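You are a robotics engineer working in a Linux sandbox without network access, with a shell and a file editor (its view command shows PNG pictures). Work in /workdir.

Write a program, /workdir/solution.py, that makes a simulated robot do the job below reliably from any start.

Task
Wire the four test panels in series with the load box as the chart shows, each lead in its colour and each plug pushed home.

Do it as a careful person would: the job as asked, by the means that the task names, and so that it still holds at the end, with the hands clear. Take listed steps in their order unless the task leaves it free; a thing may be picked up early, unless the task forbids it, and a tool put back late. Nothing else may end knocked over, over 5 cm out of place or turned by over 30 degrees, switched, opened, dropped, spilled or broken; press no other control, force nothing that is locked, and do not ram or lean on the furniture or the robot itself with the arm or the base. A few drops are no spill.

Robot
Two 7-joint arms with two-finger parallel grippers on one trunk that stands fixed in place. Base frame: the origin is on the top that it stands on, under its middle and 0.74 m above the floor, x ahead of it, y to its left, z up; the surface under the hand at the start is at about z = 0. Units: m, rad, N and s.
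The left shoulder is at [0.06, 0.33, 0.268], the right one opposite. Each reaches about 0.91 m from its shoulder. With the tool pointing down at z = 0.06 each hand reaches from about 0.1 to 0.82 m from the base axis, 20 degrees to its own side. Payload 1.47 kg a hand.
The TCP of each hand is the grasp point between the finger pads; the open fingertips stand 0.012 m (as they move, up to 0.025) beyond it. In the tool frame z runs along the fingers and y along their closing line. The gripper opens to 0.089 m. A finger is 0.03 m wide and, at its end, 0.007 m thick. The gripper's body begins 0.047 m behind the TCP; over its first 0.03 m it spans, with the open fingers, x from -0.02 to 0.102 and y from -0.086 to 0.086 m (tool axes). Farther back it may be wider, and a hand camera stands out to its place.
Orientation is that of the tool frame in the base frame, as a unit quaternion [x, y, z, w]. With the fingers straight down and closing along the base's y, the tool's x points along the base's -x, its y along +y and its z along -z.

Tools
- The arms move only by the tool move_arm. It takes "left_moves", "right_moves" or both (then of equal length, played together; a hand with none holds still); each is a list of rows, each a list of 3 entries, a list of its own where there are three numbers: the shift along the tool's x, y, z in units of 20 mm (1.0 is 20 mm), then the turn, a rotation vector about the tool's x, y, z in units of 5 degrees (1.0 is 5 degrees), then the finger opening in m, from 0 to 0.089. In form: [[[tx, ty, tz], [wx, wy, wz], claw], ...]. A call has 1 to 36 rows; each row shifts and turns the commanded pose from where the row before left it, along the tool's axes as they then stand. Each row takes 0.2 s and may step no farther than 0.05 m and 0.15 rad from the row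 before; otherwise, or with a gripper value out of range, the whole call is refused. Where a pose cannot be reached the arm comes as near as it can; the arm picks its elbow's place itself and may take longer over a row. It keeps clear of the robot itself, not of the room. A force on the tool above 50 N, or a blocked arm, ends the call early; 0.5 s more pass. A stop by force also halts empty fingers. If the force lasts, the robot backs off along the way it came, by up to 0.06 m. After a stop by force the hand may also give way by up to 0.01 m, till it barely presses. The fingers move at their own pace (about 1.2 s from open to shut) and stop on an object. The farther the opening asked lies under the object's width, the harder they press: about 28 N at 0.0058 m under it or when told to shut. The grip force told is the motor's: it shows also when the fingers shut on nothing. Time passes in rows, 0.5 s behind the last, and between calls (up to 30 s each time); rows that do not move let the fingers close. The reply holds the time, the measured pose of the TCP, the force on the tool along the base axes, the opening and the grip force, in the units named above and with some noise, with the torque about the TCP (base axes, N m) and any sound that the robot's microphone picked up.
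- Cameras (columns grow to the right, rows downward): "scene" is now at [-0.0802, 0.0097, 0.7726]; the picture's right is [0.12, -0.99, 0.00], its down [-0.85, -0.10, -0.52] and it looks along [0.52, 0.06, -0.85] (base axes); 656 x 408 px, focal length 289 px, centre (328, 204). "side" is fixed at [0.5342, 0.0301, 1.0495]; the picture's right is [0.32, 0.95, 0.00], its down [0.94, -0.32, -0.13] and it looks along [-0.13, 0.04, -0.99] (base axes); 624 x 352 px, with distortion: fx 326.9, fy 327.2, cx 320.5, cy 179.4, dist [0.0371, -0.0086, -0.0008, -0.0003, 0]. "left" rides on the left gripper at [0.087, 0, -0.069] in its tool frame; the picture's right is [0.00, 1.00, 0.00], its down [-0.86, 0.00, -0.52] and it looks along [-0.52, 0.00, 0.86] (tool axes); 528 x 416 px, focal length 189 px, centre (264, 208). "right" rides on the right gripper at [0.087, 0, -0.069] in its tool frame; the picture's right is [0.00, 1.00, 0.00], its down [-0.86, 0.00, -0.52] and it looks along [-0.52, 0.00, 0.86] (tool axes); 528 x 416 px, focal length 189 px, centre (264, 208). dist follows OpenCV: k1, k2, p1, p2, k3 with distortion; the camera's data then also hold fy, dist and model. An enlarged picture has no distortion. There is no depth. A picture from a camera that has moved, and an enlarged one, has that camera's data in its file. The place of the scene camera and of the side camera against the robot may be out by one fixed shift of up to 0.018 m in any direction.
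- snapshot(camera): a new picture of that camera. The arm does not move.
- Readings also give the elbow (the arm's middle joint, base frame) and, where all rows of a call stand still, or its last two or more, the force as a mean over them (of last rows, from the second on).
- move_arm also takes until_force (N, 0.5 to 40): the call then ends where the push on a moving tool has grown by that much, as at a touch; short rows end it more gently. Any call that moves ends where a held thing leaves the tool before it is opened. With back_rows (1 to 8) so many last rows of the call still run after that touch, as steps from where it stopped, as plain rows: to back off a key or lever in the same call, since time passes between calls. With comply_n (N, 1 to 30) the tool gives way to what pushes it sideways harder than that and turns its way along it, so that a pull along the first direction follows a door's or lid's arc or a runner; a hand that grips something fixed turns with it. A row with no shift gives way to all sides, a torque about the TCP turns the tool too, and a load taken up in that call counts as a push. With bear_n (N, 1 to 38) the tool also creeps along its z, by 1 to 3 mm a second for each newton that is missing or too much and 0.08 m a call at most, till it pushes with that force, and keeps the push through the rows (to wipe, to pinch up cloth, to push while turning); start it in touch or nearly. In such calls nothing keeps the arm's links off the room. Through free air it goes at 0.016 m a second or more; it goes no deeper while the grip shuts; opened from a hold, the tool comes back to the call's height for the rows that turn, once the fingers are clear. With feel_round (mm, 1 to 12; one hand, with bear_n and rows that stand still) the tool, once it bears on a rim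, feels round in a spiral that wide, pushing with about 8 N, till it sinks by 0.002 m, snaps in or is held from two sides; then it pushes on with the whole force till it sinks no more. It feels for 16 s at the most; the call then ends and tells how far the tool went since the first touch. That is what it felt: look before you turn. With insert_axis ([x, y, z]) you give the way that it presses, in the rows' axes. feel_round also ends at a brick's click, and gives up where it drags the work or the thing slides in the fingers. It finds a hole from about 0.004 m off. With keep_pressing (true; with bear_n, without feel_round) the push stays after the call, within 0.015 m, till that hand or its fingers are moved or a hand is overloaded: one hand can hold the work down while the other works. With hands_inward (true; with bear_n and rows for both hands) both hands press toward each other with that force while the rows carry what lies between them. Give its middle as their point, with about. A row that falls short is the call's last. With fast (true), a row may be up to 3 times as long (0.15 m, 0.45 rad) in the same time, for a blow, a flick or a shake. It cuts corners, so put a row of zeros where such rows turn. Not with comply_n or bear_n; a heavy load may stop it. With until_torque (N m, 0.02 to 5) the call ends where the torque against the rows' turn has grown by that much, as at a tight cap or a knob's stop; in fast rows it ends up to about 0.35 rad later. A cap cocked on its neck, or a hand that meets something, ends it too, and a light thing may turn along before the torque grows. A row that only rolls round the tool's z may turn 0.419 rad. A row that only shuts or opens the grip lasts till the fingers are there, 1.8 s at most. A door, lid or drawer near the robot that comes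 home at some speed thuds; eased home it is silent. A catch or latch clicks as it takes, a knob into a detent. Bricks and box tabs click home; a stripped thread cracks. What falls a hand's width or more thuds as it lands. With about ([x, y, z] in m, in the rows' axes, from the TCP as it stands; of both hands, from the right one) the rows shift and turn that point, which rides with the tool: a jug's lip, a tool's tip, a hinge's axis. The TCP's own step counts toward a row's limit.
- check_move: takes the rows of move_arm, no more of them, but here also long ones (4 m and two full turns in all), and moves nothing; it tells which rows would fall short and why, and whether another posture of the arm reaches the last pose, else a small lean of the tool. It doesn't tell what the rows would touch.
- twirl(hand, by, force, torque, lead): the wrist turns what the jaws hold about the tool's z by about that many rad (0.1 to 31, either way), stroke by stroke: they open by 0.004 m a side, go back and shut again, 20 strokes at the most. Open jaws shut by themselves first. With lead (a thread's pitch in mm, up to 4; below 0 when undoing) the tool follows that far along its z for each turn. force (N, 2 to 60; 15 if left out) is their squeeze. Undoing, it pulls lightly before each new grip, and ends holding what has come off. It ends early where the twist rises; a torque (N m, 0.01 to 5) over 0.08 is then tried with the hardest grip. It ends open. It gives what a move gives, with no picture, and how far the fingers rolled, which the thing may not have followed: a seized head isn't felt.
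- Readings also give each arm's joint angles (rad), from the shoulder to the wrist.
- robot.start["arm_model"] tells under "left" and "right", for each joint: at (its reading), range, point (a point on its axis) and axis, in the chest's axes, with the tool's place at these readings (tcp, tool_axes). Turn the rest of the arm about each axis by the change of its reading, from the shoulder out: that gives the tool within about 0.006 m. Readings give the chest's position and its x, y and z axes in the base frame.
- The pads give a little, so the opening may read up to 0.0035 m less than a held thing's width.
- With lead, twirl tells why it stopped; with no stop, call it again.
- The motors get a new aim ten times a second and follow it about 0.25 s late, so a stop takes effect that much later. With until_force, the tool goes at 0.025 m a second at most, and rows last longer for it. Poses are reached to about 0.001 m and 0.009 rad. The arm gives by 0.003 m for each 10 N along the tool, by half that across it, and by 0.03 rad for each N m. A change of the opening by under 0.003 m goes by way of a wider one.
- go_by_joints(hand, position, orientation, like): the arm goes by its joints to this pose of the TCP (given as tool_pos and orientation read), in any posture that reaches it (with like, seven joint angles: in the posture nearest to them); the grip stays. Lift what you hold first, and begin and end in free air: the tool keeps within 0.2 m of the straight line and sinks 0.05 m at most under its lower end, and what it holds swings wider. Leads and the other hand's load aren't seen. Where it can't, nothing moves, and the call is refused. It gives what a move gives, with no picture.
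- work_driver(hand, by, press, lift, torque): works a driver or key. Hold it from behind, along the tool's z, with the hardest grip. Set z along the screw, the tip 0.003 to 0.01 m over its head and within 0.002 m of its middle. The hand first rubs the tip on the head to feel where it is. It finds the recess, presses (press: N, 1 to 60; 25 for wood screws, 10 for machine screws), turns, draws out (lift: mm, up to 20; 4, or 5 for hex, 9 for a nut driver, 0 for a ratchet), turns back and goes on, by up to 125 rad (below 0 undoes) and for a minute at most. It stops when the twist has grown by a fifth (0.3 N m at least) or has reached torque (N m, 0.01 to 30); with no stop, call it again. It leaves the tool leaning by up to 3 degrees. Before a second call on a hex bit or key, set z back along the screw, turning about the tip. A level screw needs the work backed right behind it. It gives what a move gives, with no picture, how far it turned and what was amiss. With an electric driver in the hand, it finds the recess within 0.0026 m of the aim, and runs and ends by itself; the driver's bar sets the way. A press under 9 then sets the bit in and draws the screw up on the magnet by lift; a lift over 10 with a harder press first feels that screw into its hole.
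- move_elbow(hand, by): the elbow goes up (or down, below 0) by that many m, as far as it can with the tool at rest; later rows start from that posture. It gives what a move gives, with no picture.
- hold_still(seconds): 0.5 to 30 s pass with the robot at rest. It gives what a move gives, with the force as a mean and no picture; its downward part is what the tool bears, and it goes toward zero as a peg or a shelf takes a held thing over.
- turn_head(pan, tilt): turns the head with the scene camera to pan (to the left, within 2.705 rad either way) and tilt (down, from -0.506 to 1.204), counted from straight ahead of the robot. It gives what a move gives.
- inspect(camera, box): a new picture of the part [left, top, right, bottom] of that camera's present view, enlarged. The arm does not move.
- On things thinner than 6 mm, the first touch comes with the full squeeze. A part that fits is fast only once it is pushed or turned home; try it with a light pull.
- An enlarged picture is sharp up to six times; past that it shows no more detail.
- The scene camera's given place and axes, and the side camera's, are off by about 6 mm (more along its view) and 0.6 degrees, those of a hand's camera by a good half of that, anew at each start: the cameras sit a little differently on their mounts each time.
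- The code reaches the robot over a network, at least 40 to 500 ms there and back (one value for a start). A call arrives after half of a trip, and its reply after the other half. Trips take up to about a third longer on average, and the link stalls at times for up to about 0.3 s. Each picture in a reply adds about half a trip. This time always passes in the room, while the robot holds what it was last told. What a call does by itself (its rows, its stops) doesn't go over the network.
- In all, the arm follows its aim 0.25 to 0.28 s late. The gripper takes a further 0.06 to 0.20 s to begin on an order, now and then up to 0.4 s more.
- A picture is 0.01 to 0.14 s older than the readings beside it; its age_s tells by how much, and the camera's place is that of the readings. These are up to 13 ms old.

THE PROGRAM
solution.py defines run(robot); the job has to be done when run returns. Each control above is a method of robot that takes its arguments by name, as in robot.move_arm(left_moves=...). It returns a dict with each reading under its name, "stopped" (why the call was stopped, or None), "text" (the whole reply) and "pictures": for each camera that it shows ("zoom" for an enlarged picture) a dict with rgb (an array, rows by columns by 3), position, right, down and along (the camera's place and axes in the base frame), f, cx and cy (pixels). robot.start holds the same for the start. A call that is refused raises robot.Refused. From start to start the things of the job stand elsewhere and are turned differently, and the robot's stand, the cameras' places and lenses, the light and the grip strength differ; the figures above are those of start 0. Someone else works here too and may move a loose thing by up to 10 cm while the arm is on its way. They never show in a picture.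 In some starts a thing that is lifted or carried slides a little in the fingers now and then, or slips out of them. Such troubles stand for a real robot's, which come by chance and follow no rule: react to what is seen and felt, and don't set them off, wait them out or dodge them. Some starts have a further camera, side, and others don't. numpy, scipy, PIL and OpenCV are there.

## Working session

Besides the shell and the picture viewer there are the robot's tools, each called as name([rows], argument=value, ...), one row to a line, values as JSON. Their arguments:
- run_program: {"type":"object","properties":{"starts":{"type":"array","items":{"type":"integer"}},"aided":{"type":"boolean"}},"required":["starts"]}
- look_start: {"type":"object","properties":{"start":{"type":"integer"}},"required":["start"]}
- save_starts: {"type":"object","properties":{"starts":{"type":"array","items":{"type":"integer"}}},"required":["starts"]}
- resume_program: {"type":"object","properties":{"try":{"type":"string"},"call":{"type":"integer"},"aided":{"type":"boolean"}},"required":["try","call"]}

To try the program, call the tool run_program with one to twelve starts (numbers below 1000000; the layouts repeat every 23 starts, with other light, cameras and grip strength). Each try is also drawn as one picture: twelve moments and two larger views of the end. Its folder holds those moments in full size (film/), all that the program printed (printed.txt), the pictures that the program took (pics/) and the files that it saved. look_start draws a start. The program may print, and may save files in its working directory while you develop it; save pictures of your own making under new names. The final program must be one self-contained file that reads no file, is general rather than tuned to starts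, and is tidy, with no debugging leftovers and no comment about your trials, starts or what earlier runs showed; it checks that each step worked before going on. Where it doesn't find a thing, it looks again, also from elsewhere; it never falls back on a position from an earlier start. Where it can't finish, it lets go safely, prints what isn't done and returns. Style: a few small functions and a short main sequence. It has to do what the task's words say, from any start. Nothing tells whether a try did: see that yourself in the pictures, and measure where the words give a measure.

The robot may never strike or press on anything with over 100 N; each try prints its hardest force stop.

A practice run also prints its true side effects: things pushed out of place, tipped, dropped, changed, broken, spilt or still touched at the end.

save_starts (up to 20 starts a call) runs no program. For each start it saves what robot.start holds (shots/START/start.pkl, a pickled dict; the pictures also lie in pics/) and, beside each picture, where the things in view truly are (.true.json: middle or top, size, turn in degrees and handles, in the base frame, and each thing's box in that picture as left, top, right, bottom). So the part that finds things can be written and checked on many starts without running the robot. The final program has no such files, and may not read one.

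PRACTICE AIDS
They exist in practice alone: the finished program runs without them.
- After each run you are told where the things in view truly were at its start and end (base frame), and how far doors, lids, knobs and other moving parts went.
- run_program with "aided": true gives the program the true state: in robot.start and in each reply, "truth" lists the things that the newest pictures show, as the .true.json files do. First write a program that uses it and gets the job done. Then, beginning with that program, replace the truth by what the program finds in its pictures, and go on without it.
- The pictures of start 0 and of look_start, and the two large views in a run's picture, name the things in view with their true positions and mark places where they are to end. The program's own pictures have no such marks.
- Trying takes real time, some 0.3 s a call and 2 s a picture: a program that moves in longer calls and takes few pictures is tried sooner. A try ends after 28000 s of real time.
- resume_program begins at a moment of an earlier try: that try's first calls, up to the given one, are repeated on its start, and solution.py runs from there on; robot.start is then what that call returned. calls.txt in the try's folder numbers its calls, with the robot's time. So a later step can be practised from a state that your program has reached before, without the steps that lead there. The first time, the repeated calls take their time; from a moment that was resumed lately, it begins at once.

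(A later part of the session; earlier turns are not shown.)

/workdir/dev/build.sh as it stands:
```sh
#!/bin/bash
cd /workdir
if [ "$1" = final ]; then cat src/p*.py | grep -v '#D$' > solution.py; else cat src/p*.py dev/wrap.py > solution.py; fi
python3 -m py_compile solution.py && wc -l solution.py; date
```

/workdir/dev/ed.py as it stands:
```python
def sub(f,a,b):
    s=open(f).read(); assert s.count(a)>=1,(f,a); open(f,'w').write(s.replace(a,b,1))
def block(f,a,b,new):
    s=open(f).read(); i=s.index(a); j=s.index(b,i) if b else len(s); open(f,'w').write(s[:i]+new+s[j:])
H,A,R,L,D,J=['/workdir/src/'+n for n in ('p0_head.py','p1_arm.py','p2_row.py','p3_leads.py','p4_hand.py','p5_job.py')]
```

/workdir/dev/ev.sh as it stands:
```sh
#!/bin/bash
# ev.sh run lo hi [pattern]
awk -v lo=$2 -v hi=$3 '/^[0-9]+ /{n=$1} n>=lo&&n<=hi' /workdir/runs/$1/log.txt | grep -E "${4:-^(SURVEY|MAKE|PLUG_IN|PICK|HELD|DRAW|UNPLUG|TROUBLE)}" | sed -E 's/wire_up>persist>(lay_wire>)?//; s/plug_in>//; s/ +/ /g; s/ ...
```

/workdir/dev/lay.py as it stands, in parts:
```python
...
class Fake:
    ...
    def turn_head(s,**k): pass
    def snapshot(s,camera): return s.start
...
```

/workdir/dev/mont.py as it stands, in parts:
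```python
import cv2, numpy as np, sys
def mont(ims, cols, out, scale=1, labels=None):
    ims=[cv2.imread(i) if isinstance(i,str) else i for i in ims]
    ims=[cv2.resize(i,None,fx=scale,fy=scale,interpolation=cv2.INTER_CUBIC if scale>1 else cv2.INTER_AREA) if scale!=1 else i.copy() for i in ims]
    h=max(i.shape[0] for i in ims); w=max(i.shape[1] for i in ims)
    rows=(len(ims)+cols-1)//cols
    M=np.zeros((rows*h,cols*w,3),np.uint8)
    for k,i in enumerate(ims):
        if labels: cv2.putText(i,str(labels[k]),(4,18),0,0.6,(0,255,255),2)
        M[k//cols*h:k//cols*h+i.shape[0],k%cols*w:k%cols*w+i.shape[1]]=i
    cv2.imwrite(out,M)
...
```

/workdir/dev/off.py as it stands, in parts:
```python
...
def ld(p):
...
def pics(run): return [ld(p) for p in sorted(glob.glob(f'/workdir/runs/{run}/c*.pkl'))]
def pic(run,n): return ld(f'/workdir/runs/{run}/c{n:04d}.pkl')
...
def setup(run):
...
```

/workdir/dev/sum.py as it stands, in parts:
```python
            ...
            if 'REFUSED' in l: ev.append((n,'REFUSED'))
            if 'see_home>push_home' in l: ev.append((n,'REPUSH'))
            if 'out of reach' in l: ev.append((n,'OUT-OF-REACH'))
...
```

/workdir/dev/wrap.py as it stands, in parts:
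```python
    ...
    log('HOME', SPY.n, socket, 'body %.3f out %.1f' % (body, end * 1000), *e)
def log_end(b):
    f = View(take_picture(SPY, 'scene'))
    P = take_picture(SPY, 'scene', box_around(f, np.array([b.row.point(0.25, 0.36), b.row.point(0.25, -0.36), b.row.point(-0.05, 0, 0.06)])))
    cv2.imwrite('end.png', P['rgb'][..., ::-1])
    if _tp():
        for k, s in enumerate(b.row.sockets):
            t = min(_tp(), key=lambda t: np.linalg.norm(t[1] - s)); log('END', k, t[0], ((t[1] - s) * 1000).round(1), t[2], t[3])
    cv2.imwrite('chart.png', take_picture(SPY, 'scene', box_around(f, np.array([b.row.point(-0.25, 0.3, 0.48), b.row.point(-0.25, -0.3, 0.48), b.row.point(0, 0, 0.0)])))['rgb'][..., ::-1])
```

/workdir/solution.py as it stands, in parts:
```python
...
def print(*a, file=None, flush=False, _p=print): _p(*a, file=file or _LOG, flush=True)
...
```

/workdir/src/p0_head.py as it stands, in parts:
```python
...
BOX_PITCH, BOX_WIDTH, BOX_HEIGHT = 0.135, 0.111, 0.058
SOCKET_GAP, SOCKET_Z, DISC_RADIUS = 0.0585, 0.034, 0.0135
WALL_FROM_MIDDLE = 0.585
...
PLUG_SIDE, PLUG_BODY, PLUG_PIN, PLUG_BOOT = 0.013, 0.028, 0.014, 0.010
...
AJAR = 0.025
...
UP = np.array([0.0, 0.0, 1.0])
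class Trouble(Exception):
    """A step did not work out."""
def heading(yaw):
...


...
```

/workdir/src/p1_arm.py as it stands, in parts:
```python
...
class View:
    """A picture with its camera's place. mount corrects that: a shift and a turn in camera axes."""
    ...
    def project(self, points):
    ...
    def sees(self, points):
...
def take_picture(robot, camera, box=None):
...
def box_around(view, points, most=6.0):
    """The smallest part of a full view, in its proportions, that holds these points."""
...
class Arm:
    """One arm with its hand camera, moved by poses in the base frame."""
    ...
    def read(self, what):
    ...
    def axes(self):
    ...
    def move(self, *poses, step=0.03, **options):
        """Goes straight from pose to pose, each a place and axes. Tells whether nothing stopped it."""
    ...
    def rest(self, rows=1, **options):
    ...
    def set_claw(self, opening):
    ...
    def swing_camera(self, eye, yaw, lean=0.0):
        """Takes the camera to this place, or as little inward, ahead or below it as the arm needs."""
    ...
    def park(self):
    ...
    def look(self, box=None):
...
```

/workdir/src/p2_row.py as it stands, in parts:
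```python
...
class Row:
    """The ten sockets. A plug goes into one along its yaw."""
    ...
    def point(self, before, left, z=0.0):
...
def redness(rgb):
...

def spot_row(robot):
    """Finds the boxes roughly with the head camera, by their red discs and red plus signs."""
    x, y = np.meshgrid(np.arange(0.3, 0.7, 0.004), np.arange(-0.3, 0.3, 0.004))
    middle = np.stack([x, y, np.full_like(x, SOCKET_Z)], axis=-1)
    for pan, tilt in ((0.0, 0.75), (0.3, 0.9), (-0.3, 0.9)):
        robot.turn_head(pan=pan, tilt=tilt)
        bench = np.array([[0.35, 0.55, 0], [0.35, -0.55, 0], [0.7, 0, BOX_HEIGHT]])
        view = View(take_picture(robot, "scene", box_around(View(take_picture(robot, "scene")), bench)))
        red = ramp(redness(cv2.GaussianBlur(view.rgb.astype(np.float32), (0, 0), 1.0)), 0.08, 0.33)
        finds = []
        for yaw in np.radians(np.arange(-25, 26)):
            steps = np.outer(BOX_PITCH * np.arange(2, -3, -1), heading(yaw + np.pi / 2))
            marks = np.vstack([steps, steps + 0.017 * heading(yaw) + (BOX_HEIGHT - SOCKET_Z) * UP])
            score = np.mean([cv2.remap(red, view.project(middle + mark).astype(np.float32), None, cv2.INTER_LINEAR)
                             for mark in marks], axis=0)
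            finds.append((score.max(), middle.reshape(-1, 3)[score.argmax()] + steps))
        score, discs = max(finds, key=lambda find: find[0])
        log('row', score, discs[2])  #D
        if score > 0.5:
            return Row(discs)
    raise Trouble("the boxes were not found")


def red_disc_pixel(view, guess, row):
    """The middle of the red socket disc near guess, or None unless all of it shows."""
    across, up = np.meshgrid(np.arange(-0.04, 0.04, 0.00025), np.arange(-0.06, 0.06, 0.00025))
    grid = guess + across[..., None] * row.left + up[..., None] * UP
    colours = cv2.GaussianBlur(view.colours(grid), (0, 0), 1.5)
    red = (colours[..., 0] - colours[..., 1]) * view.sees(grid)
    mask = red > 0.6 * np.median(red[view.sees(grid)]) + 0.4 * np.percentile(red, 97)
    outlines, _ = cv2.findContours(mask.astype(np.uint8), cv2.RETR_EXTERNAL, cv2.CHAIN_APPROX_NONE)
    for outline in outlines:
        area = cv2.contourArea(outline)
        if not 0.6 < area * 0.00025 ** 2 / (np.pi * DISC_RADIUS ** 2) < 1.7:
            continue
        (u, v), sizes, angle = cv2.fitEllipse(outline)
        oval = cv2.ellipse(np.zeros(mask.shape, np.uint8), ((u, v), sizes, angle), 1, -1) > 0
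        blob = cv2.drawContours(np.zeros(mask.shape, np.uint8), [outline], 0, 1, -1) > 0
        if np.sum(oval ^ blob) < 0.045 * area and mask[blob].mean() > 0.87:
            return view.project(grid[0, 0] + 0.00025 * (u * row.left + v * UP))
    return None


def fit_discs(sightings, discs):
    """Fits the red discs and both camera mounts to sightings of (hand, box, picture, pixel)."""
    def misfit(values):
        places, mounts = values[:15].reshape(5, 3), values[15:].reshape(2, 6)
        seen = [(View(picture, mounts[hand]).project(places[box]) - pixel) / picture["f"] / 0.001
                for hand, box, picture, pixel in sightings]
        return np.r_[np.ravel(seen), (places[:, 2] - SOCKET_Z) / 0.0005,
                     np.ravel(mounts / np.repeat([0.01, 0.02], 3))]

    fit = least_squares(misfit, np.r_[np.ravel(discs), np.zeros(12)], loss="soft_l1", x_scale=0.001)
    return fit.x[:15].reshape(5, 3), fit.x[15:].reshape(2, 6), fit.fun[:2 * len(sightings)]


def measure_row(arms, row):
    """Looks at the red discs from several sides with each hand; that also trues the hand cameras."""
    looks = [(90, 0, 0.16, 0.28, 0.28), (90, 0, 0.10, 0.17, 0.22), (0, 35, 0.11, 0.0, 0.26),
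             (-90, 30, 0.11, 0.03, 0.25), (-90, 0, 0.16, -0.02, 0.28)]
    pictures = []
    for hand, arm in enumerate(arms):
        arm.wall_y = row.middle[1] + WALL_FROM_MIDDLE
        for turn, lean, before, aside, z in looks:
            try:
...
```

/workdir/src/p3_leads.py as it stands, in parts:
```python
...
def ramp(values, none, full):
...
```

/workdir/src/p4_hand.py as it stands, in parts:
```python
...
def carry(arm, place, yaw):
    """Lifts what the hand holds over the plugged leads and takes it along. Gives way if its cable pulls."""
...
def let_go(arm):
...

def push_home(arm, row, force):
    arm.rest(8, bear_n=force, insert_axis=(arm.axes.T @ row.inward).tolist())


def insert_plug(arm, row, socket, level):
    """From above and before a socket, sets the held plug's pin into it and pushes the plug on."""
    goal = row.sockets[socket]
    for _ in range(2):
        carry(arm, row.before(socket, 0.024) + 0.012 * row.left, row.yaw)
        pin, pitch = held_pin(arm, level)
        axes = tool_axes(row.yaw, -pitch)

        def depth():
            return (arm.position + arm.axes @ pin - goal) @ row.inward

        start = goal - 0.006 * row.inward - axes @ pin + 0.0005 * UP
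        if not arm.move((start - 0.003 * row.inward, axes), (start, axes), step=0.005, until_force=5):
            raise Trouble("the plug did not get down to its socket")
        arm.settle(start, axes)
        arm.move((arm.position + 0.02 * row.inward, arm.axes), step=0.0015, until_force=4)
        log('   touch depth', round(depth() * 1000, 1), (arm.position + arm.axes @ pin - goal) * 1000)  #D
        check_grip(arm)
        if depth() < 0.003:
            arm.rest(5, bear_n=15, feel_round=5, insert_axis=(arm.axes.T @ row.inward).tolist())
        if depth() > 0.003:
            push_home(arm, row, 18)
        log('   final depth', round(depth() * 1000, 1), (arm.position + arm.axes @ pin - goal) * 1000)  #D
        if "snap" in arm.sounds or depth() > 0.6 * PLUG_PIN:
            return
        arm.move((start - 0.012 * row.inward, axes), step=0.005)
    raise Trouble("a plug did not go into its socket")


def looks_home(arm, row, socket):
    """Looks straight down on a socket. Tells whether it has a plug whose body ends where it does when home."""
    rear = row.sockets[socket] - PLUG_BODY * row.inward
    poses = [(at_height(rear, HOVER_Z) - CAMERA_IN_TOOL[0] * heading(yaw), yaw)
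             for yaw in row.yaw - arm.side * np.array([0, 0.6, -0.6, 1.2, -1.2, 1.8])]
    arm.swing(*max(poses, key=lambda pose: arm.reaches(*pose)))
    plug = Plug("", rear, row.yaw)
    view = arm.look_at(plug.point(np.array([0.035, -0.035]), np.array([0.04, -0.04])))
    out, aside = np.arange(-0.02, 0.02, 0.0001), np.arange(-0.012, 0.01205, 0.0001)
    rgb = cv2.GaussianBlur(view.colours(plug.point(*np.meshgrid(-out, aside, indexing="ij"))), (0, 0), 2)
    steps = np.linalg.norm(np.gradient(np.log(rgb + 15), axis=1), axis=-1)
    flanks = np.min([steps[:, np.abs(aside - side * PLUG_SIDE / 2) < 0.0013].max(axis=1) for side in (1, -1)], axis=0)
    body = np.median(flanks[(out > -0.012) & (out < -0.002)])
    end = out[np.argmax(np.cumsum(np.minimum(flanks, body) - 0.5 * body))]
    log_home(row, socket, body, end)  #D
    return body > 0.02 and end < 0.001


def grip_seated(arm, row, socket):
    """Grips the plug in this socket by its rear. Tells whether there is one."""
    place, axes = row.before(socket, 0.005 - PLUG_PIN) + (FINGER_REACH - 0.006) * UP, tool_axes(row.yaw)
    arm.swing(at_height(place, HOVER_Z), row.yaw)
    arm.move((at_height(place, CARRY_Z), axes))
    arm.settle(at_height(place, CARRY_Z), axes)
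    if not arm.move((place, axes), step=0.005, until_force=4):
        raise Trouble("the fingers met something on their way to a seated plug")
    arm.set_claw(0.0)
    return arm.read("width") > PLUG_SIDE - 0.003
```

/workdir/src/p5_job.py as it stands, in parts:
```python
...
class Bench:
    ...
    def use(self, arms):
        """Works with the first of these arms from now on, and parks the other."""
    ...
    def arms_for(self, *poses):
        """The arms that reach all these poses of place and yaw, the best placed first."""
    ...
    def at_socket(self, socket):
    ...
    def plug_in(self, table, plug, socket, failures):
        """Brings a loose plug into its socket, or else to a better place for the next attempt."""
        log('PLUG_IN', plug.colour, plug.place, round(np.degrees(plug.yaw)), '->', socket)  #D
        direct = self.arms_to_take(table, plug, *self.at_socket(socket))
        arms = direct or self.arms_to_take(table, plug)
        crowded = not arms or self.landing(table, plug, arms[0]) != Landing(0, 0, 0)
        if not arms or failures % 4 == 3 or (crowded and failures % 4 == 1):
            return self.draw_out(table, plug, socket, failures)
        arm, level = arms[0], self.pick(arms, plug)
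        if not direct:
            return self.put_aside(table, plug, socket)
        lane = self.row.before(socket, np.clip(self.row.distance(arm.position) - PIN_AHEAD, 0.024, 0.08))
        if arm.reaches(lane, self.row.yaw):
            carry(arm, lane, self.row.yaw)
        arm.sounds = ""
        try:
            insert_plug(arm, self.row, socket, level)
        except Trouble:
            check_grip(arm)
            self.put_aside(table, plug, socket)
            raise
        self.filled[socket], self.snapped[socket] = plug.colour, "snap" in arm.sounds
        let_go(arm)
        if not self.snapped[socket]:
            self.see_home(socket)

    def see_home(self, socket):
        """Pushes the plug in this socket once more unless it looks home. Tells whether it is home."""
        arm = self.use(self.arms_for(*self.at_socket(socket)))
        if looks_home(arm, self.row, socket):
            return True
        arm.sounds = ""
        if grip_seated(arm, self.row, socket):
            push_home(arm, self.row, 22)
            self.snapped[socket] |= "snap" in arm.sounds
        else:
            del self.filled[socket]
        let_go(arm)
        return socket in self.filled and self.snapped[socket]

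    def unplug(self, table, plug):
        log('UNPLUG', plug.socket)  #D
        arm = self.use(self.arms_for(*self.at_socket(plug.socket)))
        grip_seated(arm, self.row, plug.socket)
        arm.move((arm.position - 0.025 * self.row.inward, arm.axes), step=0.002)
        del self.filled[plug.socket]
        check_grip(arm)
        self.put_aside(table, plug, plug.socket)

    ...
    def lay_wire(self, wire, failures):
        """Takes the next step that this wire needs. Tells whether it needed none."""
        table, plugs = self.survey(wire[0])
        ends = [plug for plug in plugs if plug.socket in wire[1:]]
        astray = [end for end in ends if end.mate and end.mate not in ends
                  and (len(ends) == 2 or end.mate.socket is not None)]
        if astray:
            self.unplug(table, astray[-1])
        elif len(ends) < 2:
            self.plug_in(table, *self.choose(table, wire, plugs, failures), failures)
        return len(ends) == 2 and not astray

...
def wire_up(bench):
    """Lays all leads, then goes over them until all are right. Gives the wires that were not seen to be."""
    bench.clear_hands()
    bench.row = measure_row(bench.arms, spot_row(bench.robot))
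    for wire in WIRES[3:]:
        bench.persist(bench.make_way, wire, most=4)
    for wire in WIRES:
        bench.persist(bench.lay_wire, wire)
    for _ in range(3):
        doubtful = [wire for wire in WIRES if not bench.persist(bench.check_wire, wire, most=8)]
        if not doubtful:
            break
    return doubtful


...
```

View /workdir/tmp/a.png

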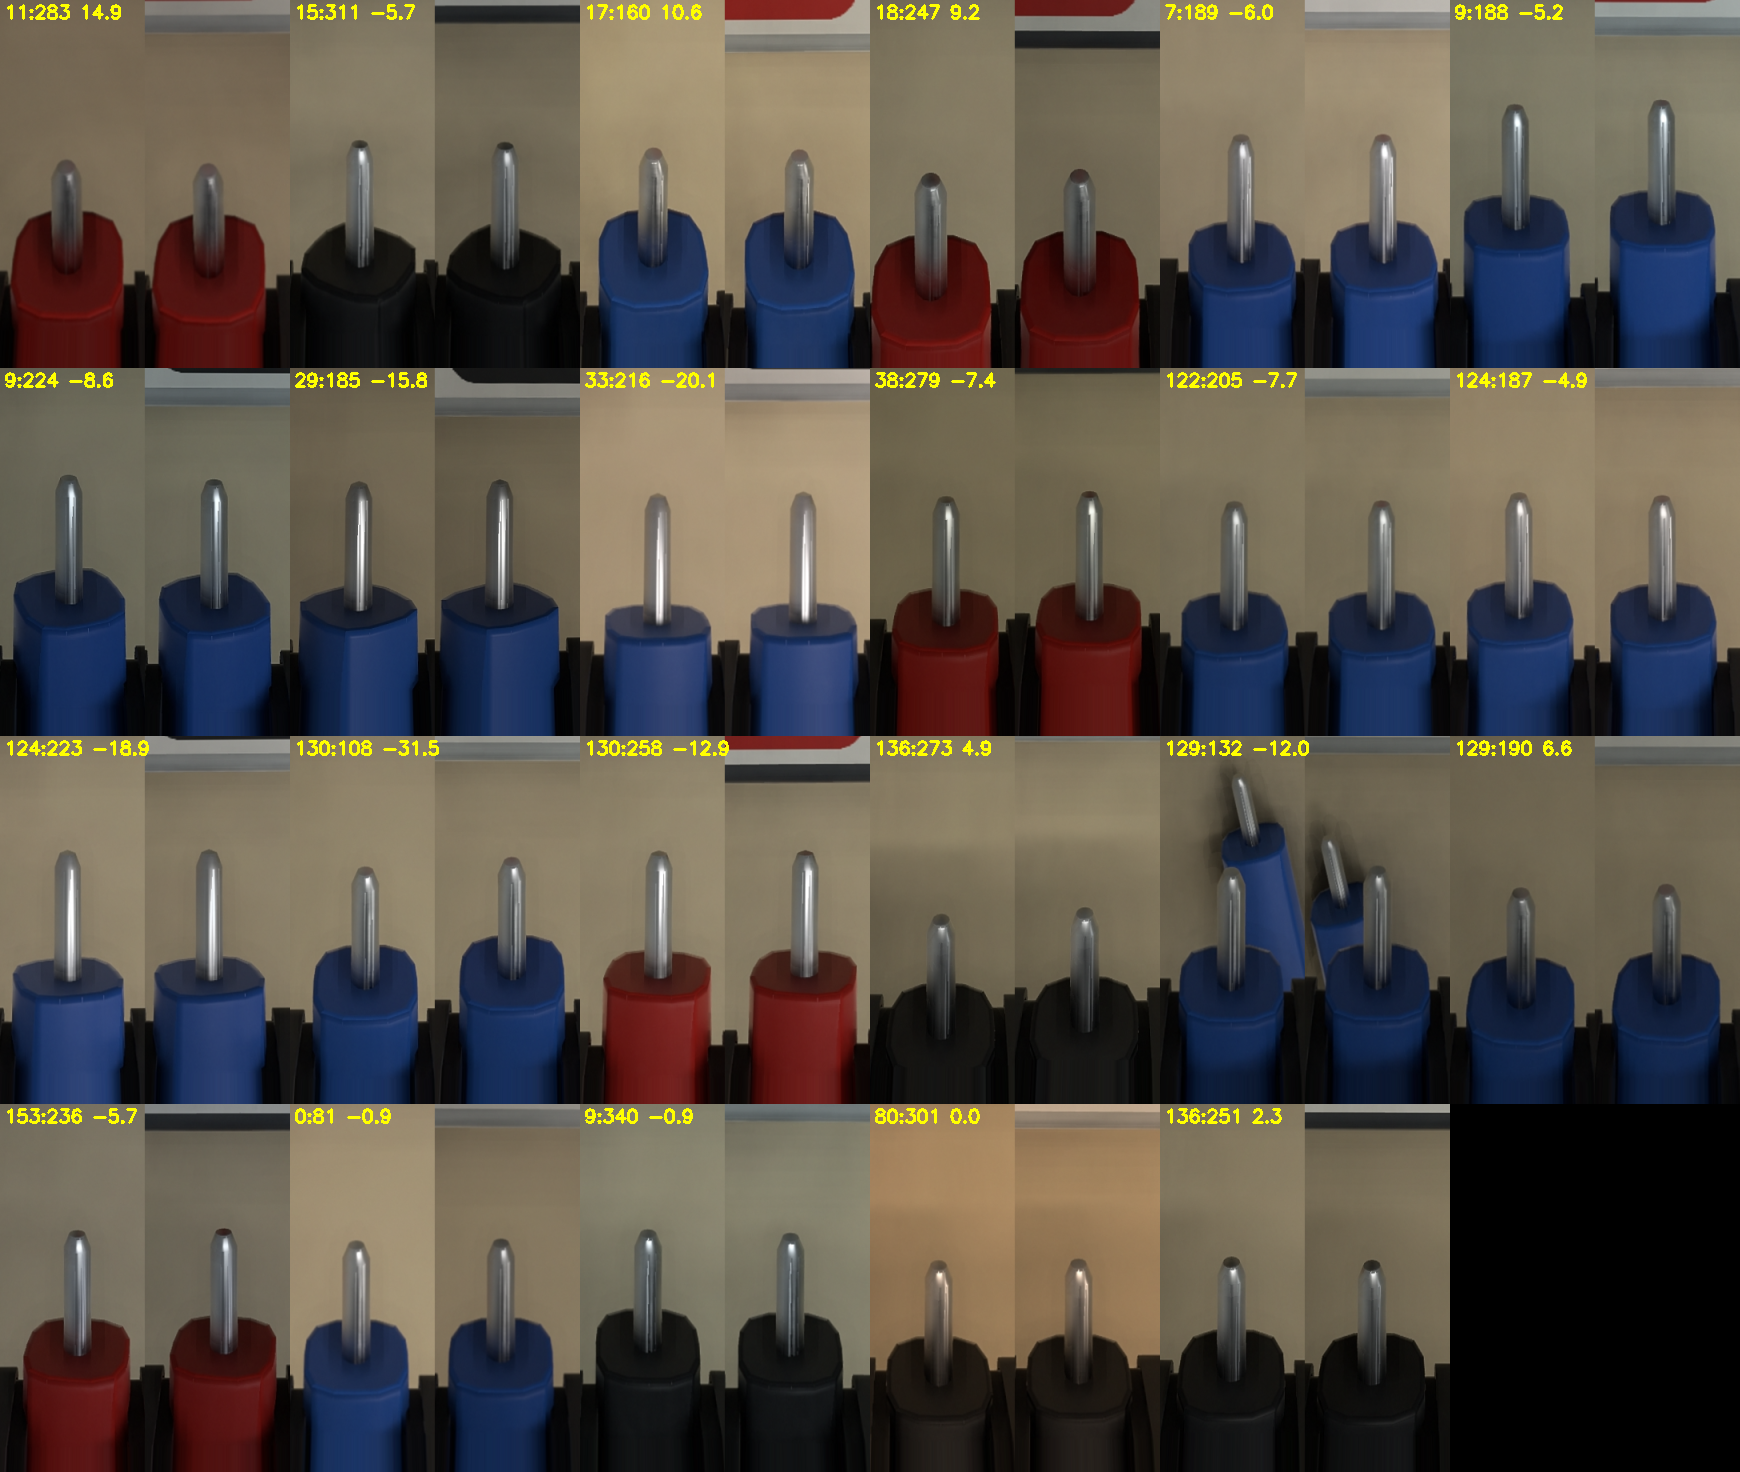

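```bash
cd /workdir && for a in "012_start17 71 85" "012_start17 161 175" "016_start136 274 283" "016_start136 328 338"; do echo == $a; dev/ev.sh $a 'push_home|HOME|depth|insert_plug>rest|grip_seated>set' 220; done; grep -h "^END" runs/012_start17/log.txt | head -10; grep -l "pop" runs/*/log.txt; grep -h -B1 "pop" runs/*/log.txt | cut -c1-250 | head
```

```text
== 012_start17 71 85
 touch depth 2.3 [ 2.2859 -0.8033 -0.8788]
73 insert_plug>rest R t=138.8 [0.3939, 0.1388, 0.0582] yaw 0.5 F [-1.8, -0.5, -1.0] w 0.0125 ey -0.1665 {'bear_n': 15, 'feel_round': 5} ['the right tool went since the first touch: [0.0088, 0.0009, 0.0042]', 'hardest pre
74 insert_plug>push_home>rest R t=141.1 [0.395, 0.1394, 0.0583] yaw 0.5 F [-17.5, -6.9, 7.8] w 0.0125 ey -0.1655 {'bear_n': 18} ['hardest press of base, trunk or arm so far: 45 N', 'stops so far: 1']
 final depth 11.8 [11.8176 1.0695 1.6879]
HOME 82 1 body 0.073 out 4.4 blue [-16.2 0.5 0.1] 91
85 see_home>grip_seated>settle>move L t=158.2 [0.3927, 0.1377, 0.082] yaw 0.2 F [-0.5, -0.3, 0.3] w 0.0251 ey 0.3032 ['hardest press of base, trunk or arm so far: 45 N', 'stops so far: 1']
== 012_start17 161 175
 touch depth 5.8 [ 5.766 -0.2022 0.8994]
164 insert_plug>push_home>rest R t=327.9 [0.4003, -0.3425, 0.058] yaw 0.2 F [-16.5, 0.5, 7.8] w 0.0129 ey -0.3341 {'bear_n': 18} ['hardest press of base, trunk or arm so far: 45 N', 'stops so far: 1']
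 final depth 13.2 [13.2097 -0.0718 -1.7506]
HOME 169 8 body 0.093 out 2.5 blue [-14.3 -0.7 -0.1] 91
172 see_home>grip_seated>settle>move R t=338.9 [0.3935, -0.3416, 0.0814] yaw 0.2 F [0.3, 0.3, -0.5] w 0.0248 ey -0.3283 ['hardest press of base, trunk or arm so far: 45 N', 'stops so far: 1']
173 see_home>grip_seated>settle>move R t=339.8 [0.3953, -0.3416, 0.0822] yaw -0.3 F [0.1, 0.0, -1.2] w 0.0248 ey -0.3279 ['hardest press of base, trunk or arm so far: 45 N', 'stops so far: 1']
174 see_home>grip_seated>settle>move R t=340.7 [0.3947, -0.3427, 0.0823] yaw 0.2 F [0.0, -0.5, 0.3] w 0.0248 ey -0.3279 ['hardest press of base, trunk or arm so far: 45 N', 'stops so far: 1']
== 016_start136 274 283
 touch depth 0.7 [ 0.702 -1.144 -1.4621]
277 insert_plug>rest R t=525.5 [0.4523, -0.3509, 0.0537] yaw 0.1 F [-1.0, 0.0, 0.7] w 0.0126 ey -0.3316 {'bear_n': 15, 'feel_round': 5} ['the right tool went since the first touch: [0.0118, 0.0017, 0.0014]', 'stopped in 
278 insert_plug>push_home>rest R t=527.7 [0.4523, -0.3509, 0.0537] yaw 0.1 F [-18.1, 0.5, 8.3] w 0.0126 ey -0.3317 {'bear_n': 18} 
 final depth 12.5 [12.5099 0.8711 -0.61 ]
HOME 283 9 body 0.179 out 1.0
== 016_start136 328 338
330 check_wire>see_home>grip_seated>settle>move R t=607.3 [0.4428, -0.3514, 0.0814] yaw -0.3 F [-0.1, 0.0, 0.6] w 0.0249 ey -0.3329 
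331 check_wire>see_home>grip_seated>settle>move R t=608.1 [0.4437, -0.3506, 0.0816] yaw 0.0 F [-0.5, 0.9, 0.0] w 0.0249 ey -0.3312 
332 check_wire>see_home>grip_seated>settle>move R t=609.0 [0.4439, -0.3507, 0.0819] yaw 0.1 F [-0.3, 0.4, -1.0] w 0.0249 ey -0.3312 
334 check_wire>see_home>grip_seated>set_claw>rest R t=612.2 [0.4443, -0.351, 0.0542] yaw 0.2 F [0.0, 1.7, -0.5] w 0.0128 ey -0.3339 
335 check_wire>see_home>push_home>rest R t=614.4 [0.4482, -0.3509, 0.0522] yaw 0.2 F [-20.5, 2.2, 8.2] w 0.0128 ey -0.3326 {'bear_n': 22} ['heard: snap']
END 0 red [-11.    0.    0.1] 0.0 90
END 1 blue [-11.2   0.5   0.1] 0.0 90
END 2 blue [-11.3   0.   -0. ] 0.0 89
END 3 blue [-11.4   0.5  -0. ] 0.0 90
END 4 black [-12.6 -58.4  -0.1] 1.0 90
END 5 black [-12.7   0.1  -0.1] 1.0 90
END 6 blue [-12.2  -0.4  -0. ] 0.0 90
END 7 blue [-12.3   0.1  -0. ] 0.0 91
END 8 blue [-12.3  -0.7  -0.1] 0.0 90
END 9 black [-12.5  -0.2  -0.1] 0.0 89
runs/007_start1/log.txt
runs/010_start0/log.txt
runs/010_start7/log.txt
runs/010_start9/log.txt
-0.004
    [0.438, -0.1938, 0.0549] [1.0, 1.7, 0.9] [0.03, -0.03, 0.03] 0.0129 27.4 ['heard: pop']
--
84 lay_wire>advance>unplug>grip_seated>set_claw>rest L t=168.7 [0.4488, 0.289, 0.0525] yaw -0.3 F [0.8, 2.1, 1.1] w 0.0126 ey 0.3218  
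85 lay_wire>advance>unplug>move L t=171.9 [0.4248, 0.2892, 0.0528] yaw -0.3 F [0.1, 0.4, 0.3] w 0.0126 ey 0.3234  ['heard: pop']
--
281 lay_wire>advance>unplug>grip_seated>set_claw>rest R t=640.1 [0.4491, 0.0541, 0.0537] yaw -0.2 F [0.7, 2.7, 0.8] w 0.0129 ey -0.201  
282 lay_wire>advance>unplug>move R t=643.5 [0.4242, 0.0535, 0.0524] yaw -0.1 F [-0.3, -0.6, -0.5] w 0.0129 ey -0.203  ['heard: pop']
--
364 lay_wire>advance>unplug>grip_seated>set_claw>rest R t=820.9 [0.4484, 0.0541, 0.0532] yaw 0.2 F [-0.8, 2.1, 0.8] w 0.0127 ey -0.2005  
```

```bash
cd /workdir && cat > dev/probe_head.py <<'E'
def log(*a): print(*a)
def show(arm, what):
    r = arm.reply
    print(what, r['right_tool_pos'], 'pitch %.1f' % np.degrees(arm.axes[2, 0]), r['right_force'], r['right_moment'], [l for l in r['text'].split('\n') if not l.startswith(('t:', 'left_', 'right_', 'chest', 'head', 'left j', 'right j', 'truth'))])
def truth(robot):
    print([(t['centre'], t['yaw'], t['tilt']) for t in robot.snapshot(camera='right')['truth'] if 'plug' in t['name'] and t['centre'][2] > 0.02 and abs(t['centre'][1] + 0.166) < 0.02])
E
cat src/p0_head.py src/p1_arm.py dev/probe_head.py > solution.py; cat >> solution.py <<'E'
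def run(robot):
    arm = Arm(robot, 'right'); arm.claw = 0.0; X = np.array([1., 0, 0])
    show(arm, 'start'); truth(robot)
    try:
        arm.rest(10, bear_n=18, comply_n=1.5, insert_axis=(arm.axes.T @ X).tolist()); show(arm, 'comply'); truth(robot)
    except robot.Refused as e: print(e)
    if 'snap' not in arm.sounds:
        arm.rest(10, bear_n=30, insert_axis=(arm.axes.T @ X).tolist()); show(arm, '30'); truth(robot)
E
```

```text
(no output)
```

resume_program(try="017_start129", call=146, aided=true)

```text
start 129: the program ran to its end; ended at 265 s after 3 calls; force stops 0; side effects: sw blue3 lead a is still touched; picture: runs/018_start129/film.png
truly, at the start (base frame, m): red lead middle [0.247, 0.315, 0.003]; red plug middle [0.376, 0.295, 0.007], turned -126.0 degrees; red plug middle [0.305, 0.198, 0.007], turned -127.0 degrees; blue lead middle [0.295, 0.164, 0.003]; blue plug middle [0.384, 0.229, 0.007], turned -73.0 degrees; blue plug middle [0.419, 0.114, 0.007], turned -73.0 degrees; blue lead middle [0.277, -0.125, 0.004]; blue plug middle [0.377, -0.042, 0.007], turned -77.0 degrees; blue plug middle [0.403, -0.159, 0.007], turned -77.0 degrees; blue lead middle [0.298, -0.177, 0.003]; blue plug middle [0.415, -0.119, 0.007], turned -90.0 degrees; blue plug middle [0.414, -0.239, 0.007], turned -90.0 degrees; black lead middle [0.267, -0.371, 0.003]; black plug middle [0.362, -0.281, 0.007], turned -73.0 degrees; black plug middle [0.396, -0.396, 0.007], turned -73.0 degrees
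truly, at the end (base frame, m): red lead middle [0.243, 0.359, 0.003]; red plug middle [0.375, 0.399, 0.007], turned -90.0 degrees; red plug middle [0.343, 0.308, 0.007], turned -88.0 degrees; blue lead middle [0.353, 0.226, 0.017]; blue plug middle [0.456, 0.239, 0.034], turned -90.0 degrees; blue plug middle [0.456, 0.162, 0.034], turned -90.0 degrees; blue lead middle [0.277, -0.126, 0.004]; blue plug middle [0.377, -0.042, 0.007], turned -77.0 degrees; blue plug middle [0.403, -0.159, 0.007], turned -77.0 degrees; blue lead middle [0.32, -0.194, 0.008]; blue plug middle [0.455, -0.166, 0.033], turned -90.0 degrees; blue plug middle [0.414, -0.239, 0.007], turned -88.0 degrees; black lead middle [0.267, -0.371, 0.003]; black plug middle [0.362, -0.281, 0.007], turned -73.0 degrees; black plug middle [0.396, -0.396, 0.007], turned -73.0 degrees
start [0.4428, -0.166, 0.0532] pitch -0.2 [-0.6, 2.2, -0.3] [0.03, 0.02, 0.06] []
[([0.449, -0.166, 0.032], -89.0, 96)]
comply [0.45, -0.166, 0.0546] pitch -3.3 [-11.3, 0.5, -0.9] [-0.03, 0.29, 0.0] ['heard: snap']
[([0.455, -0.166, 0.033], -90.0, 93)]
```

```bash
cd /workdir && cat src/p0_head.py src/p1_arm.py src/p4_hand.py dev/probe_head.py > solution.py; cat >> solution.py <<'E'
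def run(robot):
    arm = Arm(robot, 'right'); arm.claw = 0.0; X = np.array([1., 0, 0])
    show(arm, 'start'); truth(robot)
    for _ in range(2):
        arm.rest(10, bear_n=18, comply_n=1.5, insert_axis=(arm.axes.T @ X).tolist()); show(arm, 'comply'); truth(robot)
    arm.set_claw(AJAR); show(arm, 'open'); truth(robot)
    let_go(arm); show(arm, 'gone'); truth(robot)
E
```

```text
(no output)
```

resume_program(try="017_start129", call=135, aided=true)

```text
start 129: the program ran to its end; ended at 258 s after 11 calls; force stops 0; side effects: none; picture: runs/019_start129/film.png
truly, at the start (base frame, m): red lead middle [0.247, 0.315, 0.003]; red plug middle [0.376, 0.295, 0.007], turned -126.0 degrees; red plug middle [0.305, 0.198, 0.007], turned -127.0 degrees; blue lead middle [0.295, 0.164, 0.003]; blue plug middle [0.384, 0.229, 0.007], turned -73.0 degrees; blue plug middle [0.419, 0.114, 0.007], turned -73.0 degrees; blue lead middle [0.277, -0.125, 0.004]; blue plug middle [0.377, -0.042, 0.007], turned -77.0 degrees; blue plug middle [0.403, -0.159, 0.007], turned -77.0 degrees; blue lead middle [0.298, -0.177, 0.003]; blue plug middle [0.415, -0.119, 0.007], turned -90.0 degrees; blue plug middle [0.414, -0.239, 0.007], turned -90.0 degrees; black lead middle [0.267, -0.371, 0.003]; black plug middle [0.362, -0.281, 0.007], turned -73.0 degrees; black plug middle [0.396, -0.396, 0.007], turned -73.0 degrees
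truly, at the end (base frame, m): red lead middle [0.243, 0.359, 0.003]; red plug middle [0.375, 0.399, 0.007], turned -90.0 degrees; red plug middle [0.343, 0.308, 0.007], turned -88.0 degrees; blue lead middle [0.353, 0.226, 0.017]; blue plug middle [0.456, 0.239, 0.034], turned -90.0 degrees; blue plug middle [0.456, 0.162, 0.034], turned -90.0 degrees; blue lead middle [0.277, -0.126, 0.004]; blue plug middle [0.377, -0.042, 0.007], turned -77.0 degrees; blue plug middle [0.403, -0.159, 0.007], turned -77.0 degrees; blue lead middle [0.317, -0.193, 0.008]; blue plug middle [0.449, -0.166, 0.033], turned -90.0 degrees; blue plug middle [0.414, -0.239, 0.007], turned -89.0 degrees; black lead middle [0.267, -0.371, 0.003]; black plug middle [0.362, -0.281, 0.007], turned -73.0 degrees; black plug middle [0.396, -0.396, 0.007], turned -73.0 degrees
start [0.4356, -0.1657, 0.0462] pitch 12.2 [1.2, 1.8, -0.3] [0.0, 0.01, 0.02] ["stopped in row 11 (right hand): the force on the tool changed by as much as was asked; the commanded pose now lies on the row's line, as far along as the tool got"]
[([0.446, -0.166, 0.029], -90.0, 102)]
comply [0.4402, -0.1657, 0.0476] pitch 9.7 [-18.3, 1.4, 1.8] [0.01, 0.27, 0.02] []
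[([0.45, -0.166, 0.03], -90.0, 100)]
comply [0.4405, -0.1658, 0.0477] pitch 9.7 [-18.4, 0.4, 0.3] [0.01, 0.32, -0.03] []
[([0.45, -0.166, 0.03], -90.0, 100)]
open [0.4405, -0.1658, 0.0477] pitch 9.5 [-0.2, -1.2, -0.4] [0.0, 0.01, 0.03] []
[([0.449, -0.166, 0.033], -90.0, 92)]
gone [0.4407, -0.1648, 0.1508] pitch 11.2 [0.7, 0.6, 0.0] [0.0, -0.03, -0.04] []
[([0.449, -0.166, 0.033], -90.0, 92)]
```

```bash
cd /workdir && cp -r src tmp/src_017 && python3 - <<'E'
exec(open('/workdir/dev/ed.py').read())
s=open(R).read()
a=s.index("def spot_row"); b=s.index("def red_disc_pixel")
s=s[:a]+'''def spot_row(robot):
    """Finds the boxes roughly with the head camera, by their red discs and red plus signs."""
    x, y = np.meshgrid(np.arange(0.3, 0.7, 0.004), np.arange(-0.3, 0.3, 0.004))
    middle = np.stack([x, y, np.full_like(x, SOCKET_Z)], axis=-1)
    bench = np.array([[0.35, 0.55, 0], [0.35, -0.55, 0], [0.7, 0, BOX_HEIGHT]])
    view = View(take_picture(robot, "scene", box_around(View(take_picture(robot, "scene")), bench)))
    red = ramp(redness(cv2.GaussianBlur(view.rgb.astype(np.float32), (0, 0), 1.0)), 0.08, 0.33)
    finds = []
    for yaw in np.radians(np.arange(-25, 26)):
        steps = np.outer(BOX_PITCH * np.arange(2, -3, -1), heading(yaw + np.pi / 2))
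        marks = np.vstack([steps, steps + 0.017 * heading(yaw) + (BOX_HEIGHT - SOCKET_Z) * UP])
        score = np.mean([cv2.remap(red, view.project(middle + mark).astype(np.float32), None, cv2.INTER_LINEAR)
                         for mark in marks], axis=0)
        finds.append((score.max(), middle.reshape(-1, 3)[score.argmax()] + steps))
    score, discs = max(finds, key=lambda find: find[0])
    log('row', score, discs[2])  #D
    if score < 0.4:
        raise Trouble("the boxes were not found")
    return Row(discs)


'''+s[b:]
a=s.index("def measure_row")
s=s[:a]+'''def picture_row(arms, row):
    """Pictures of the sockets from several sides with each hand, as (hand, picture)."""
    looks = [(90, 0, 0.16, 0.28, 0.28), (90, 0, 0.10, 0.17, 0.22), (0, 35, 0.11, 0.0, 0.26),
             (-90, 30, 0.11, 0.03, 0.25), (-90, 0, 0.16, -0.02, 0.28)]
    pictures = []
    for hand, arm in enumerate(arms):
        arm.wall_y = row.middle[1] + WALL_FROM_MIDDLE
        for turn, lean, before, aside, z in looks:
            try:
                arm.swing_camera(row.point(before, SOCKET_GAP / 2 + arm.side * aside, z),
                                 row.yaw + arm.side * np.radians(turn), np.radians(lean))
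                pictures.append((hand, arm.look().picture))
            except (Trouble, arm.robot.Refused) as trouble:
                print(f"Leaving out one view of the sockets: {trouble}.")
                log('TROUBLE', trouble)  #D
        arm.park()
    return pictures


def sight_discs(arms, row, pictures):
    """The red discs that show near where this row has them, as (hand, box, picture, pixel)."""
    sightings = []
    for (hand, picture), (box, disc) in itertools.product(pictures, enumerate(row.sockets[::2])):
        view = View(picture, arms[hand].mount)
        pixel = red_disc_pixel(view, disc, row) if view.sees(disc) else None
        if pixel is not None:
            sightings.append((hand, box, picture, pixel))
    return sightings


def measure_row(arms, rough, pictures):
    """The sockets' exact places from the hands' pictures of them; that also trues the hand cameras."""
    guesses = [Row(rough.sockets[::2] + [x, y, 0]) for x, y in itertools.product((0, -0.018, 0.018), repeat=2)]
    row = max(guesses, key=lambda guess: len(sight_discs(arms, guess, pictures)))
    for _ in range(2):
        sightings = sight_discs(arms, row, pictures)
        if min(np.bincount([sighting[0] for sighting in sightings], minlength=2)) < 6:
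            raise Trouble("the sockets were not seen clearly")
        discs, mounts, misfit = fit_discs(sightings, row.sockets[::2])
        log('cal', len(sightings), misfit, 0, discs.T.ravel(), 'MOUNT', mounts.round(5).tolist())  #D
        if misfit > 0.004:
            raise Trouble("the views of the sockets do not agree")
        row = Row(discs)
        for arm, mount in zip(arms, mounts):
            arm.mount, arm.wall_y = mount, row.middle[1] + WALL_FROM_MIDDLE
    return row


def find_row(robot, arms):
    for pan, tilt in ((0.0, 0.75), (0.3, 0.9), (-0.3, 0.9)):
        robot.turn_head(pan=pan, tilt=tilt)
        try:
            rough = spot_row(robot)
            return measure_row(arms, rough, picture_row(arms, rough))
        except Trouble as trouble:
            print(f"Looking again: {trouble}.")
            log('TROUBLE', trouble)  #D
    raise Trouble("the sockets were not found")


'''
s=s.replace('''"""Fits the red discs and both camera mounts to sightings of (hand, box, picture, pixel)."""''','''"""Fits the red discs and both camera mounts to the sightings. Also gives the mean misfit in rad."""''')
s=s.replace("fit.x[15:].reshape(2, 6), fit.fun[:2 * len(sightings)]","fit.x[15:].reshape(2, 6), 0.001 * np.abs(fit.fun[:2 * len(sightings)]).mean()")
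open(R,'w').write(s)
sub(J,"bench.row = measure_row(bench.arms, spot_row(bench.robot))","bench.row = find_row(bench.robot, bench.arms)")

sub(D,'''def push_home(arm, row, force):
    arm.rest(8, bear_n=force, insert_axis=(arm.axes.T @ row.inward).tolist())
''','''def push_in(arm, row, force, **options):
    arm.rest(8, bear_n=force, insert_axis=(arm.axes.T @ row.inward).tolist(), **options)
''')
sub(D,'''    for _ in range(2):
        carry(arm, row.before(socket, 0.024) + 0.012 * row.left, row.yaw)''','''    for aside in (0.012, 0.012 + 0.02 * arm.side):
        carry(arm, row.before(socket, 0.024) + aside * row.left, row.yaw)''')
sub(D,'''            arm.rest(5, bear_n=15, feel_round=5, insert_axis=(arm.axes.T @ row.inward).tolist())
        if depth() > 0.003:
            push_home(arm, row, 18)''','''            push_in(arm, row, 15, feel_round=5)
        if depth() > 0.003:
            push_in(arm, row, 18)''')
sub(D,'''    flanks = np.min([steps[:, np.abs(aside - side * PLUG_SIDE / 2) < 0.0013].max(axis=1) for side in (1, -1)], axis=0)
    body = np.median(flanks[(out > -0.012) & (out < -0.002)])
    end = out[np.argmax(np.cumsum(np.minimum(flanks, body) - 0.5 * body))]
    log_home(row, socket, body, end)  #D
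    return body > 0.02 and end < 0.001
''','''    flanks = np.min([[steps[:, np.abs(aside - skew - side * PLUG_SIDE / 2) < 0.0013].max(axis=1) for side in (1, -1)]
                     for skew in (0, -0.001, 0.001, -0.002, 0.002)], axis=1)
    bodies = np.median(flanks[:, (out > -0.012) & (out < -0.002)], axis=1)
    end = out[np.argmax(np.cumsum(np.minimum(flanks[bodies.argmax()] / bodies.max(), 1) - 0.5))]
    log_home(row, socket, bodies.max(), end)  #D
    return bodies.max() > 0.03 and end < 0.001
''')
sub(D,"row.before(socket, 0.005 - PLUG_PIN)","row.before(socket, 0.007 - PLUG_PIN)")
s=open(J).read()
a=s.index("        if not self.snapped[socket]:\n            self.see_home"); b=s.index("    def unplug")
s=s[:a]+'''        if not self.snapped[socket]:
            self.push_again(socket)

    def push_again(self, socket):
        """Grips a seated plug anew and pushes it, if need be after drawing it back. Tells whether it snapped home."""
        arm = self.arm
        for draw_back in (0.0, 0.01):
            if not grip_seated(arm, self.row, socket):
                del self.filled[socket]
                raise Trouble("a plug has come out of its socket")
            arm.move((arm.position - draw_back * self.row.inward, arm.axes), step=0.002)
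            arm.sounds = ""
            push_in(arm, self.row, 22, comply_n=1.5)
            self.snapped[socket] = "snap" in arm.sounds
            let_go(arm)
            if self.snapped[socket]:
                break
        return self.snapped[socket]

    def see_home(self, socket):
        arm = self.use(self.arms_for(*self.at_socket(socket)))
        return looks_home(arm, self.row, socket) or self.push_again(socket)

'''+s[b:]
s=s.replace('''        astray = [end for end in ends if end.mate and end.mate not in ends
                  and (len(ends) == 2 or end.mate.socket is not None)]
        if astray:
            self.unplug(table, astray[-1])''','''        wrong = [end for end in ends if not self.snapped[end.socket]
                 or (end.mate and end.mate not in ends and (len(ends) == 2 or end.mate.socket is not None))]
        if wrong:
            self.unplug(table, wrong[-1])''').replace("return len(ends) == 2 and not astray","return len(ends) == 2 and not wrong")
open(J,'w').write(s)
E
sed -i "s/'see_home>push_home' in l/'push_again>push_in' in l/" dev/sum.py
sed -i "s/^def log_end(b):/def log_end(b):\n    if b.row is None: return/" dev/wrap.py
dev/build.sh
cat > tmp/c2.py <<'E'
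exec(open('/workdir/dev/off.py').read())
import time,types
log=lambda *a:None
class FA:
    def __init__(s): s.mount=np.zeros(6)
for r,g in (('017_start131',[0.468,0.077,0.034]),('014_start71',None),('012_start19',None)):
    if g is None: g=setup(r)[0].sockets[4]
    PP=[(int(P['kw']['camera']=='right'),P) for P in pics(r) if 'measure_row' in P['who']]
    for off in ([0.02,-0.005],[0.035,0.03],[-0.035,-0.03],[0.035,-0.035]):
        t=time.process_time()
        rough=Row(np.array(g)+[*off,0]+np.outer(BOX_PITCH*np.arange(2,-3,-1),[0.02,1,0]))
        try: row=measure_row([FA(),FA()],rough,PP); print(r,off,row.sockets[::4].ravel(),time.process_time()-t)
        except Trouble as e: print(r,off,e)
res=[]
def log_home(row,s,b,e): res.append((r,P['n'],s,round(float(b),3),round(e*1000,1)))
for d in sorted(glob.glob('/workdir/runs/01[2467]_*')):
    r=os.path.basename(d)
    if r=='017_start131': continue
    row,M=setup(r)
    for l in open(d+'/log.txt'):
        if l.startswith('HOME'):
            P=pic(r,int(l.split()[1]))
            arm=types.SimpleNamespace(side=1,reaches=lambda *a:True,swing=lambda *a:None,look_at=lambda p:View(P,M[P['kw']['camera']]))
            looks_home(arm,row,int(l.split()[2]))
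a=np.array([x[3:] for x in res]); print(len(a),np.percentile(a,[0,1,5,50,95,99,100],axis=0)); print([x for x in res if x[3]<0.05 or x[4]>0.7 or x[4]<-2])
E
python3 tmp/c2.py
```

```text
1153 solution.py
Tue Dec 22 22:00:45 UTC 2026
017_start131 [0.02, -0.005] [ 0.4682  0.3472  0.0341  0.468   0.0776  0.0338  0.4678 -0.1933  0.0339] 18.383813434
017_start131 [0.035, 0.03] the sockets were not seen clearly
017_start131 [-0.035, -0.03] [ 0.4682  0.3472  0.0341  0.468   0.0776  0.0338  0.4678 -0.1933  0.0339] 17.274915316999994
017_start131 [0.035, -0.035] [ 0.4682  0.3472  0.0341  0.468   0.0776  0.0338  0.4678 -0.1933  0.0339] 17.207356798
014_start71 [0.02, -0.005] [ 0.3681  0.2959  0.0355  0.3683  0.0271  0.0341  0.3687 -0.2425  0.0326] 14.611650063999988
014_start71 [0.035, 0.03] [ 0.3899  0.2261  0.034   0.3682  0.0271  0.0344  0.3689 -0.2425  0.0326] 14.331164127000008
014_start71 [-0.035, -0.03] [ 0.3681  0.2959  0.0355  0.3683  0.0271  0.0341  0.3687 -0.2425  0.0326] 14.835529783999988
014_start71 [0.035, -0.035] [ 0.369   0.297   0.034   0.3682  0.0272  0.0344  0.3689 -0.2425  0.0326] 16.77314906699999
012_start19 [0.02, -0.005] [ 0.4669  0.3981  0.0347  0.4676  0.1276  0.0341  0.4682 -0.1427  0.0336] 16.905751603999988
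012_start19 [0.035, 0.03] [ 0.4669  0.3981  0.0347  0.4676  0.1276  0.0341  0.4682 -0.1427  0.0337] 16.91609469300002
012_start19 [-0.035, -0.03] [ 0.4669  0.3981  0.0347  0.4676  0.1276  0.0341  0.4682 -0.1427  0.0337] 14.281498333000002
012_start19 [0.035, -0.035] [ 0.4669  0.3981  0.0347  0.4676  0.1276  0.0341  0.4682 -0.1427  0.0337] 14.790236516999983
512 [[ 0.062 -1.2  ]
 [ 0.077 -1.   ]
 [ 0.083 -0.7  ]
 [ 0.1   -0.15 ]
 [ 0.177  0.4  ]
 [ 0.191  1.056]
 [ 0.208  6.3  ]]
[('012_start17', 82, 1, 0.074, np.float64(4.3)), ('012_start17', 169, 8, 0.092, np.float64(2.5)), ('016_start136', 283, 9, 0.179, np.float64(1.1)), ('016_start136', 327, 9, 0.179, np.float64(1.3)), ('017_start129', 141, 7, 0.089, np.float64(6.3)), ('017_start129', 340, 7, 0.096, np.float64(5.4))]
```

```bash
cd /workdir && cat > tmp/c3.py <<'E'
exec(open('/workdir/dev/off.py').read())
import types
S=[]
for d in sorted(glob.glob('/workdir/runs/01[2467]_*')):
    r=os.path.basename(d)
    if r=='017_start131': continue
    row,M=setup(r)
    PP=[(int(P['kw']['camera']=='right'),P) for P in (ld(p) for p in sorted(glob.glob(d+'/c00[0-2]*.pkl'))) if 'measure_row' in P['who']]
    S.append((r,row,sight_discs([types.SimpleNamespace(mount=M[h]) for h in ('left','right')],row,PP)))
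def fit(sightings, discs, zs, ls):
    def misfit(values):
        places, mounts = values[:15].reshape(5, 3), values[15:].reshape(2, 6)
        seen = [(View(picture, mounts[hand]).project(places[box]) - pixel) / picture["f"] / 0.001
                for hand, box, picture, pixel in sightings]
        return np.r_[np.ravel(seen), (places[:, 2] - SOCKET_Z) / zs, np.ravel(np.diff(places, 2, axis=0)) / ls,
                     np.ravel(mounts / np.repeat([0.01, 0.02], 3))]
    f = least_squares(misfit, np.r_[np.ravel(discs), np.zeros(12)], loss="soft_l1", x_scale=0.001)
    return f.x[:15].reshape(5,3), np.abs(f.fun[:2*len(sightings)]).mean()
for zs,ls in ((0.0005,1e3),(0.0005,0.001),(0.0002,0.001),(0.0001,0.0005)):
    E=[];m=[]
    for r,row,s in S:
        p,mm=fit(s,row.sockets[::2],zs,ls); c=row.sockets[4]; m.append(mm)
        t=np.array([0.018+round((c[0]-0.018)/0.05)*0.05,0.02725+round((c[1]-0.02725)/0.05)*0.05,0.034])+np.outer(BOX_PITCH*np.arange(2,-3,-1),[0,1,0])
        E.append((p-t)*1000)
    E=np.array(E); print(zs,ls,'rms',np.sqrt((E**2).mean((0,1))),'max',np.abs(E).max((0,1)),'misfit',max(m))
E
python3 tmp/c3.py
```

```text
0.0005 1000.0 rms [0.4952 0.5846 0.3817] max [1.5839 1.9505 1.4491] misfit 0.9113068257743973
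0.0005 0.001 rms [0.4924 0.5765 0.3618] max [1.5788 2.0194 1.4626] misfit 0.9222029296554366
0.0002 0.001 rms [0.4738 0.559  0.1358] max [1.5217 1.8267 0.5314] misfit 1.1184639471774436
0.0001 0.0005 rms [0.4683 0.5537 0.0312] max [1.5015 1.7016 0.0811] misfit 1.1843679363080688
```

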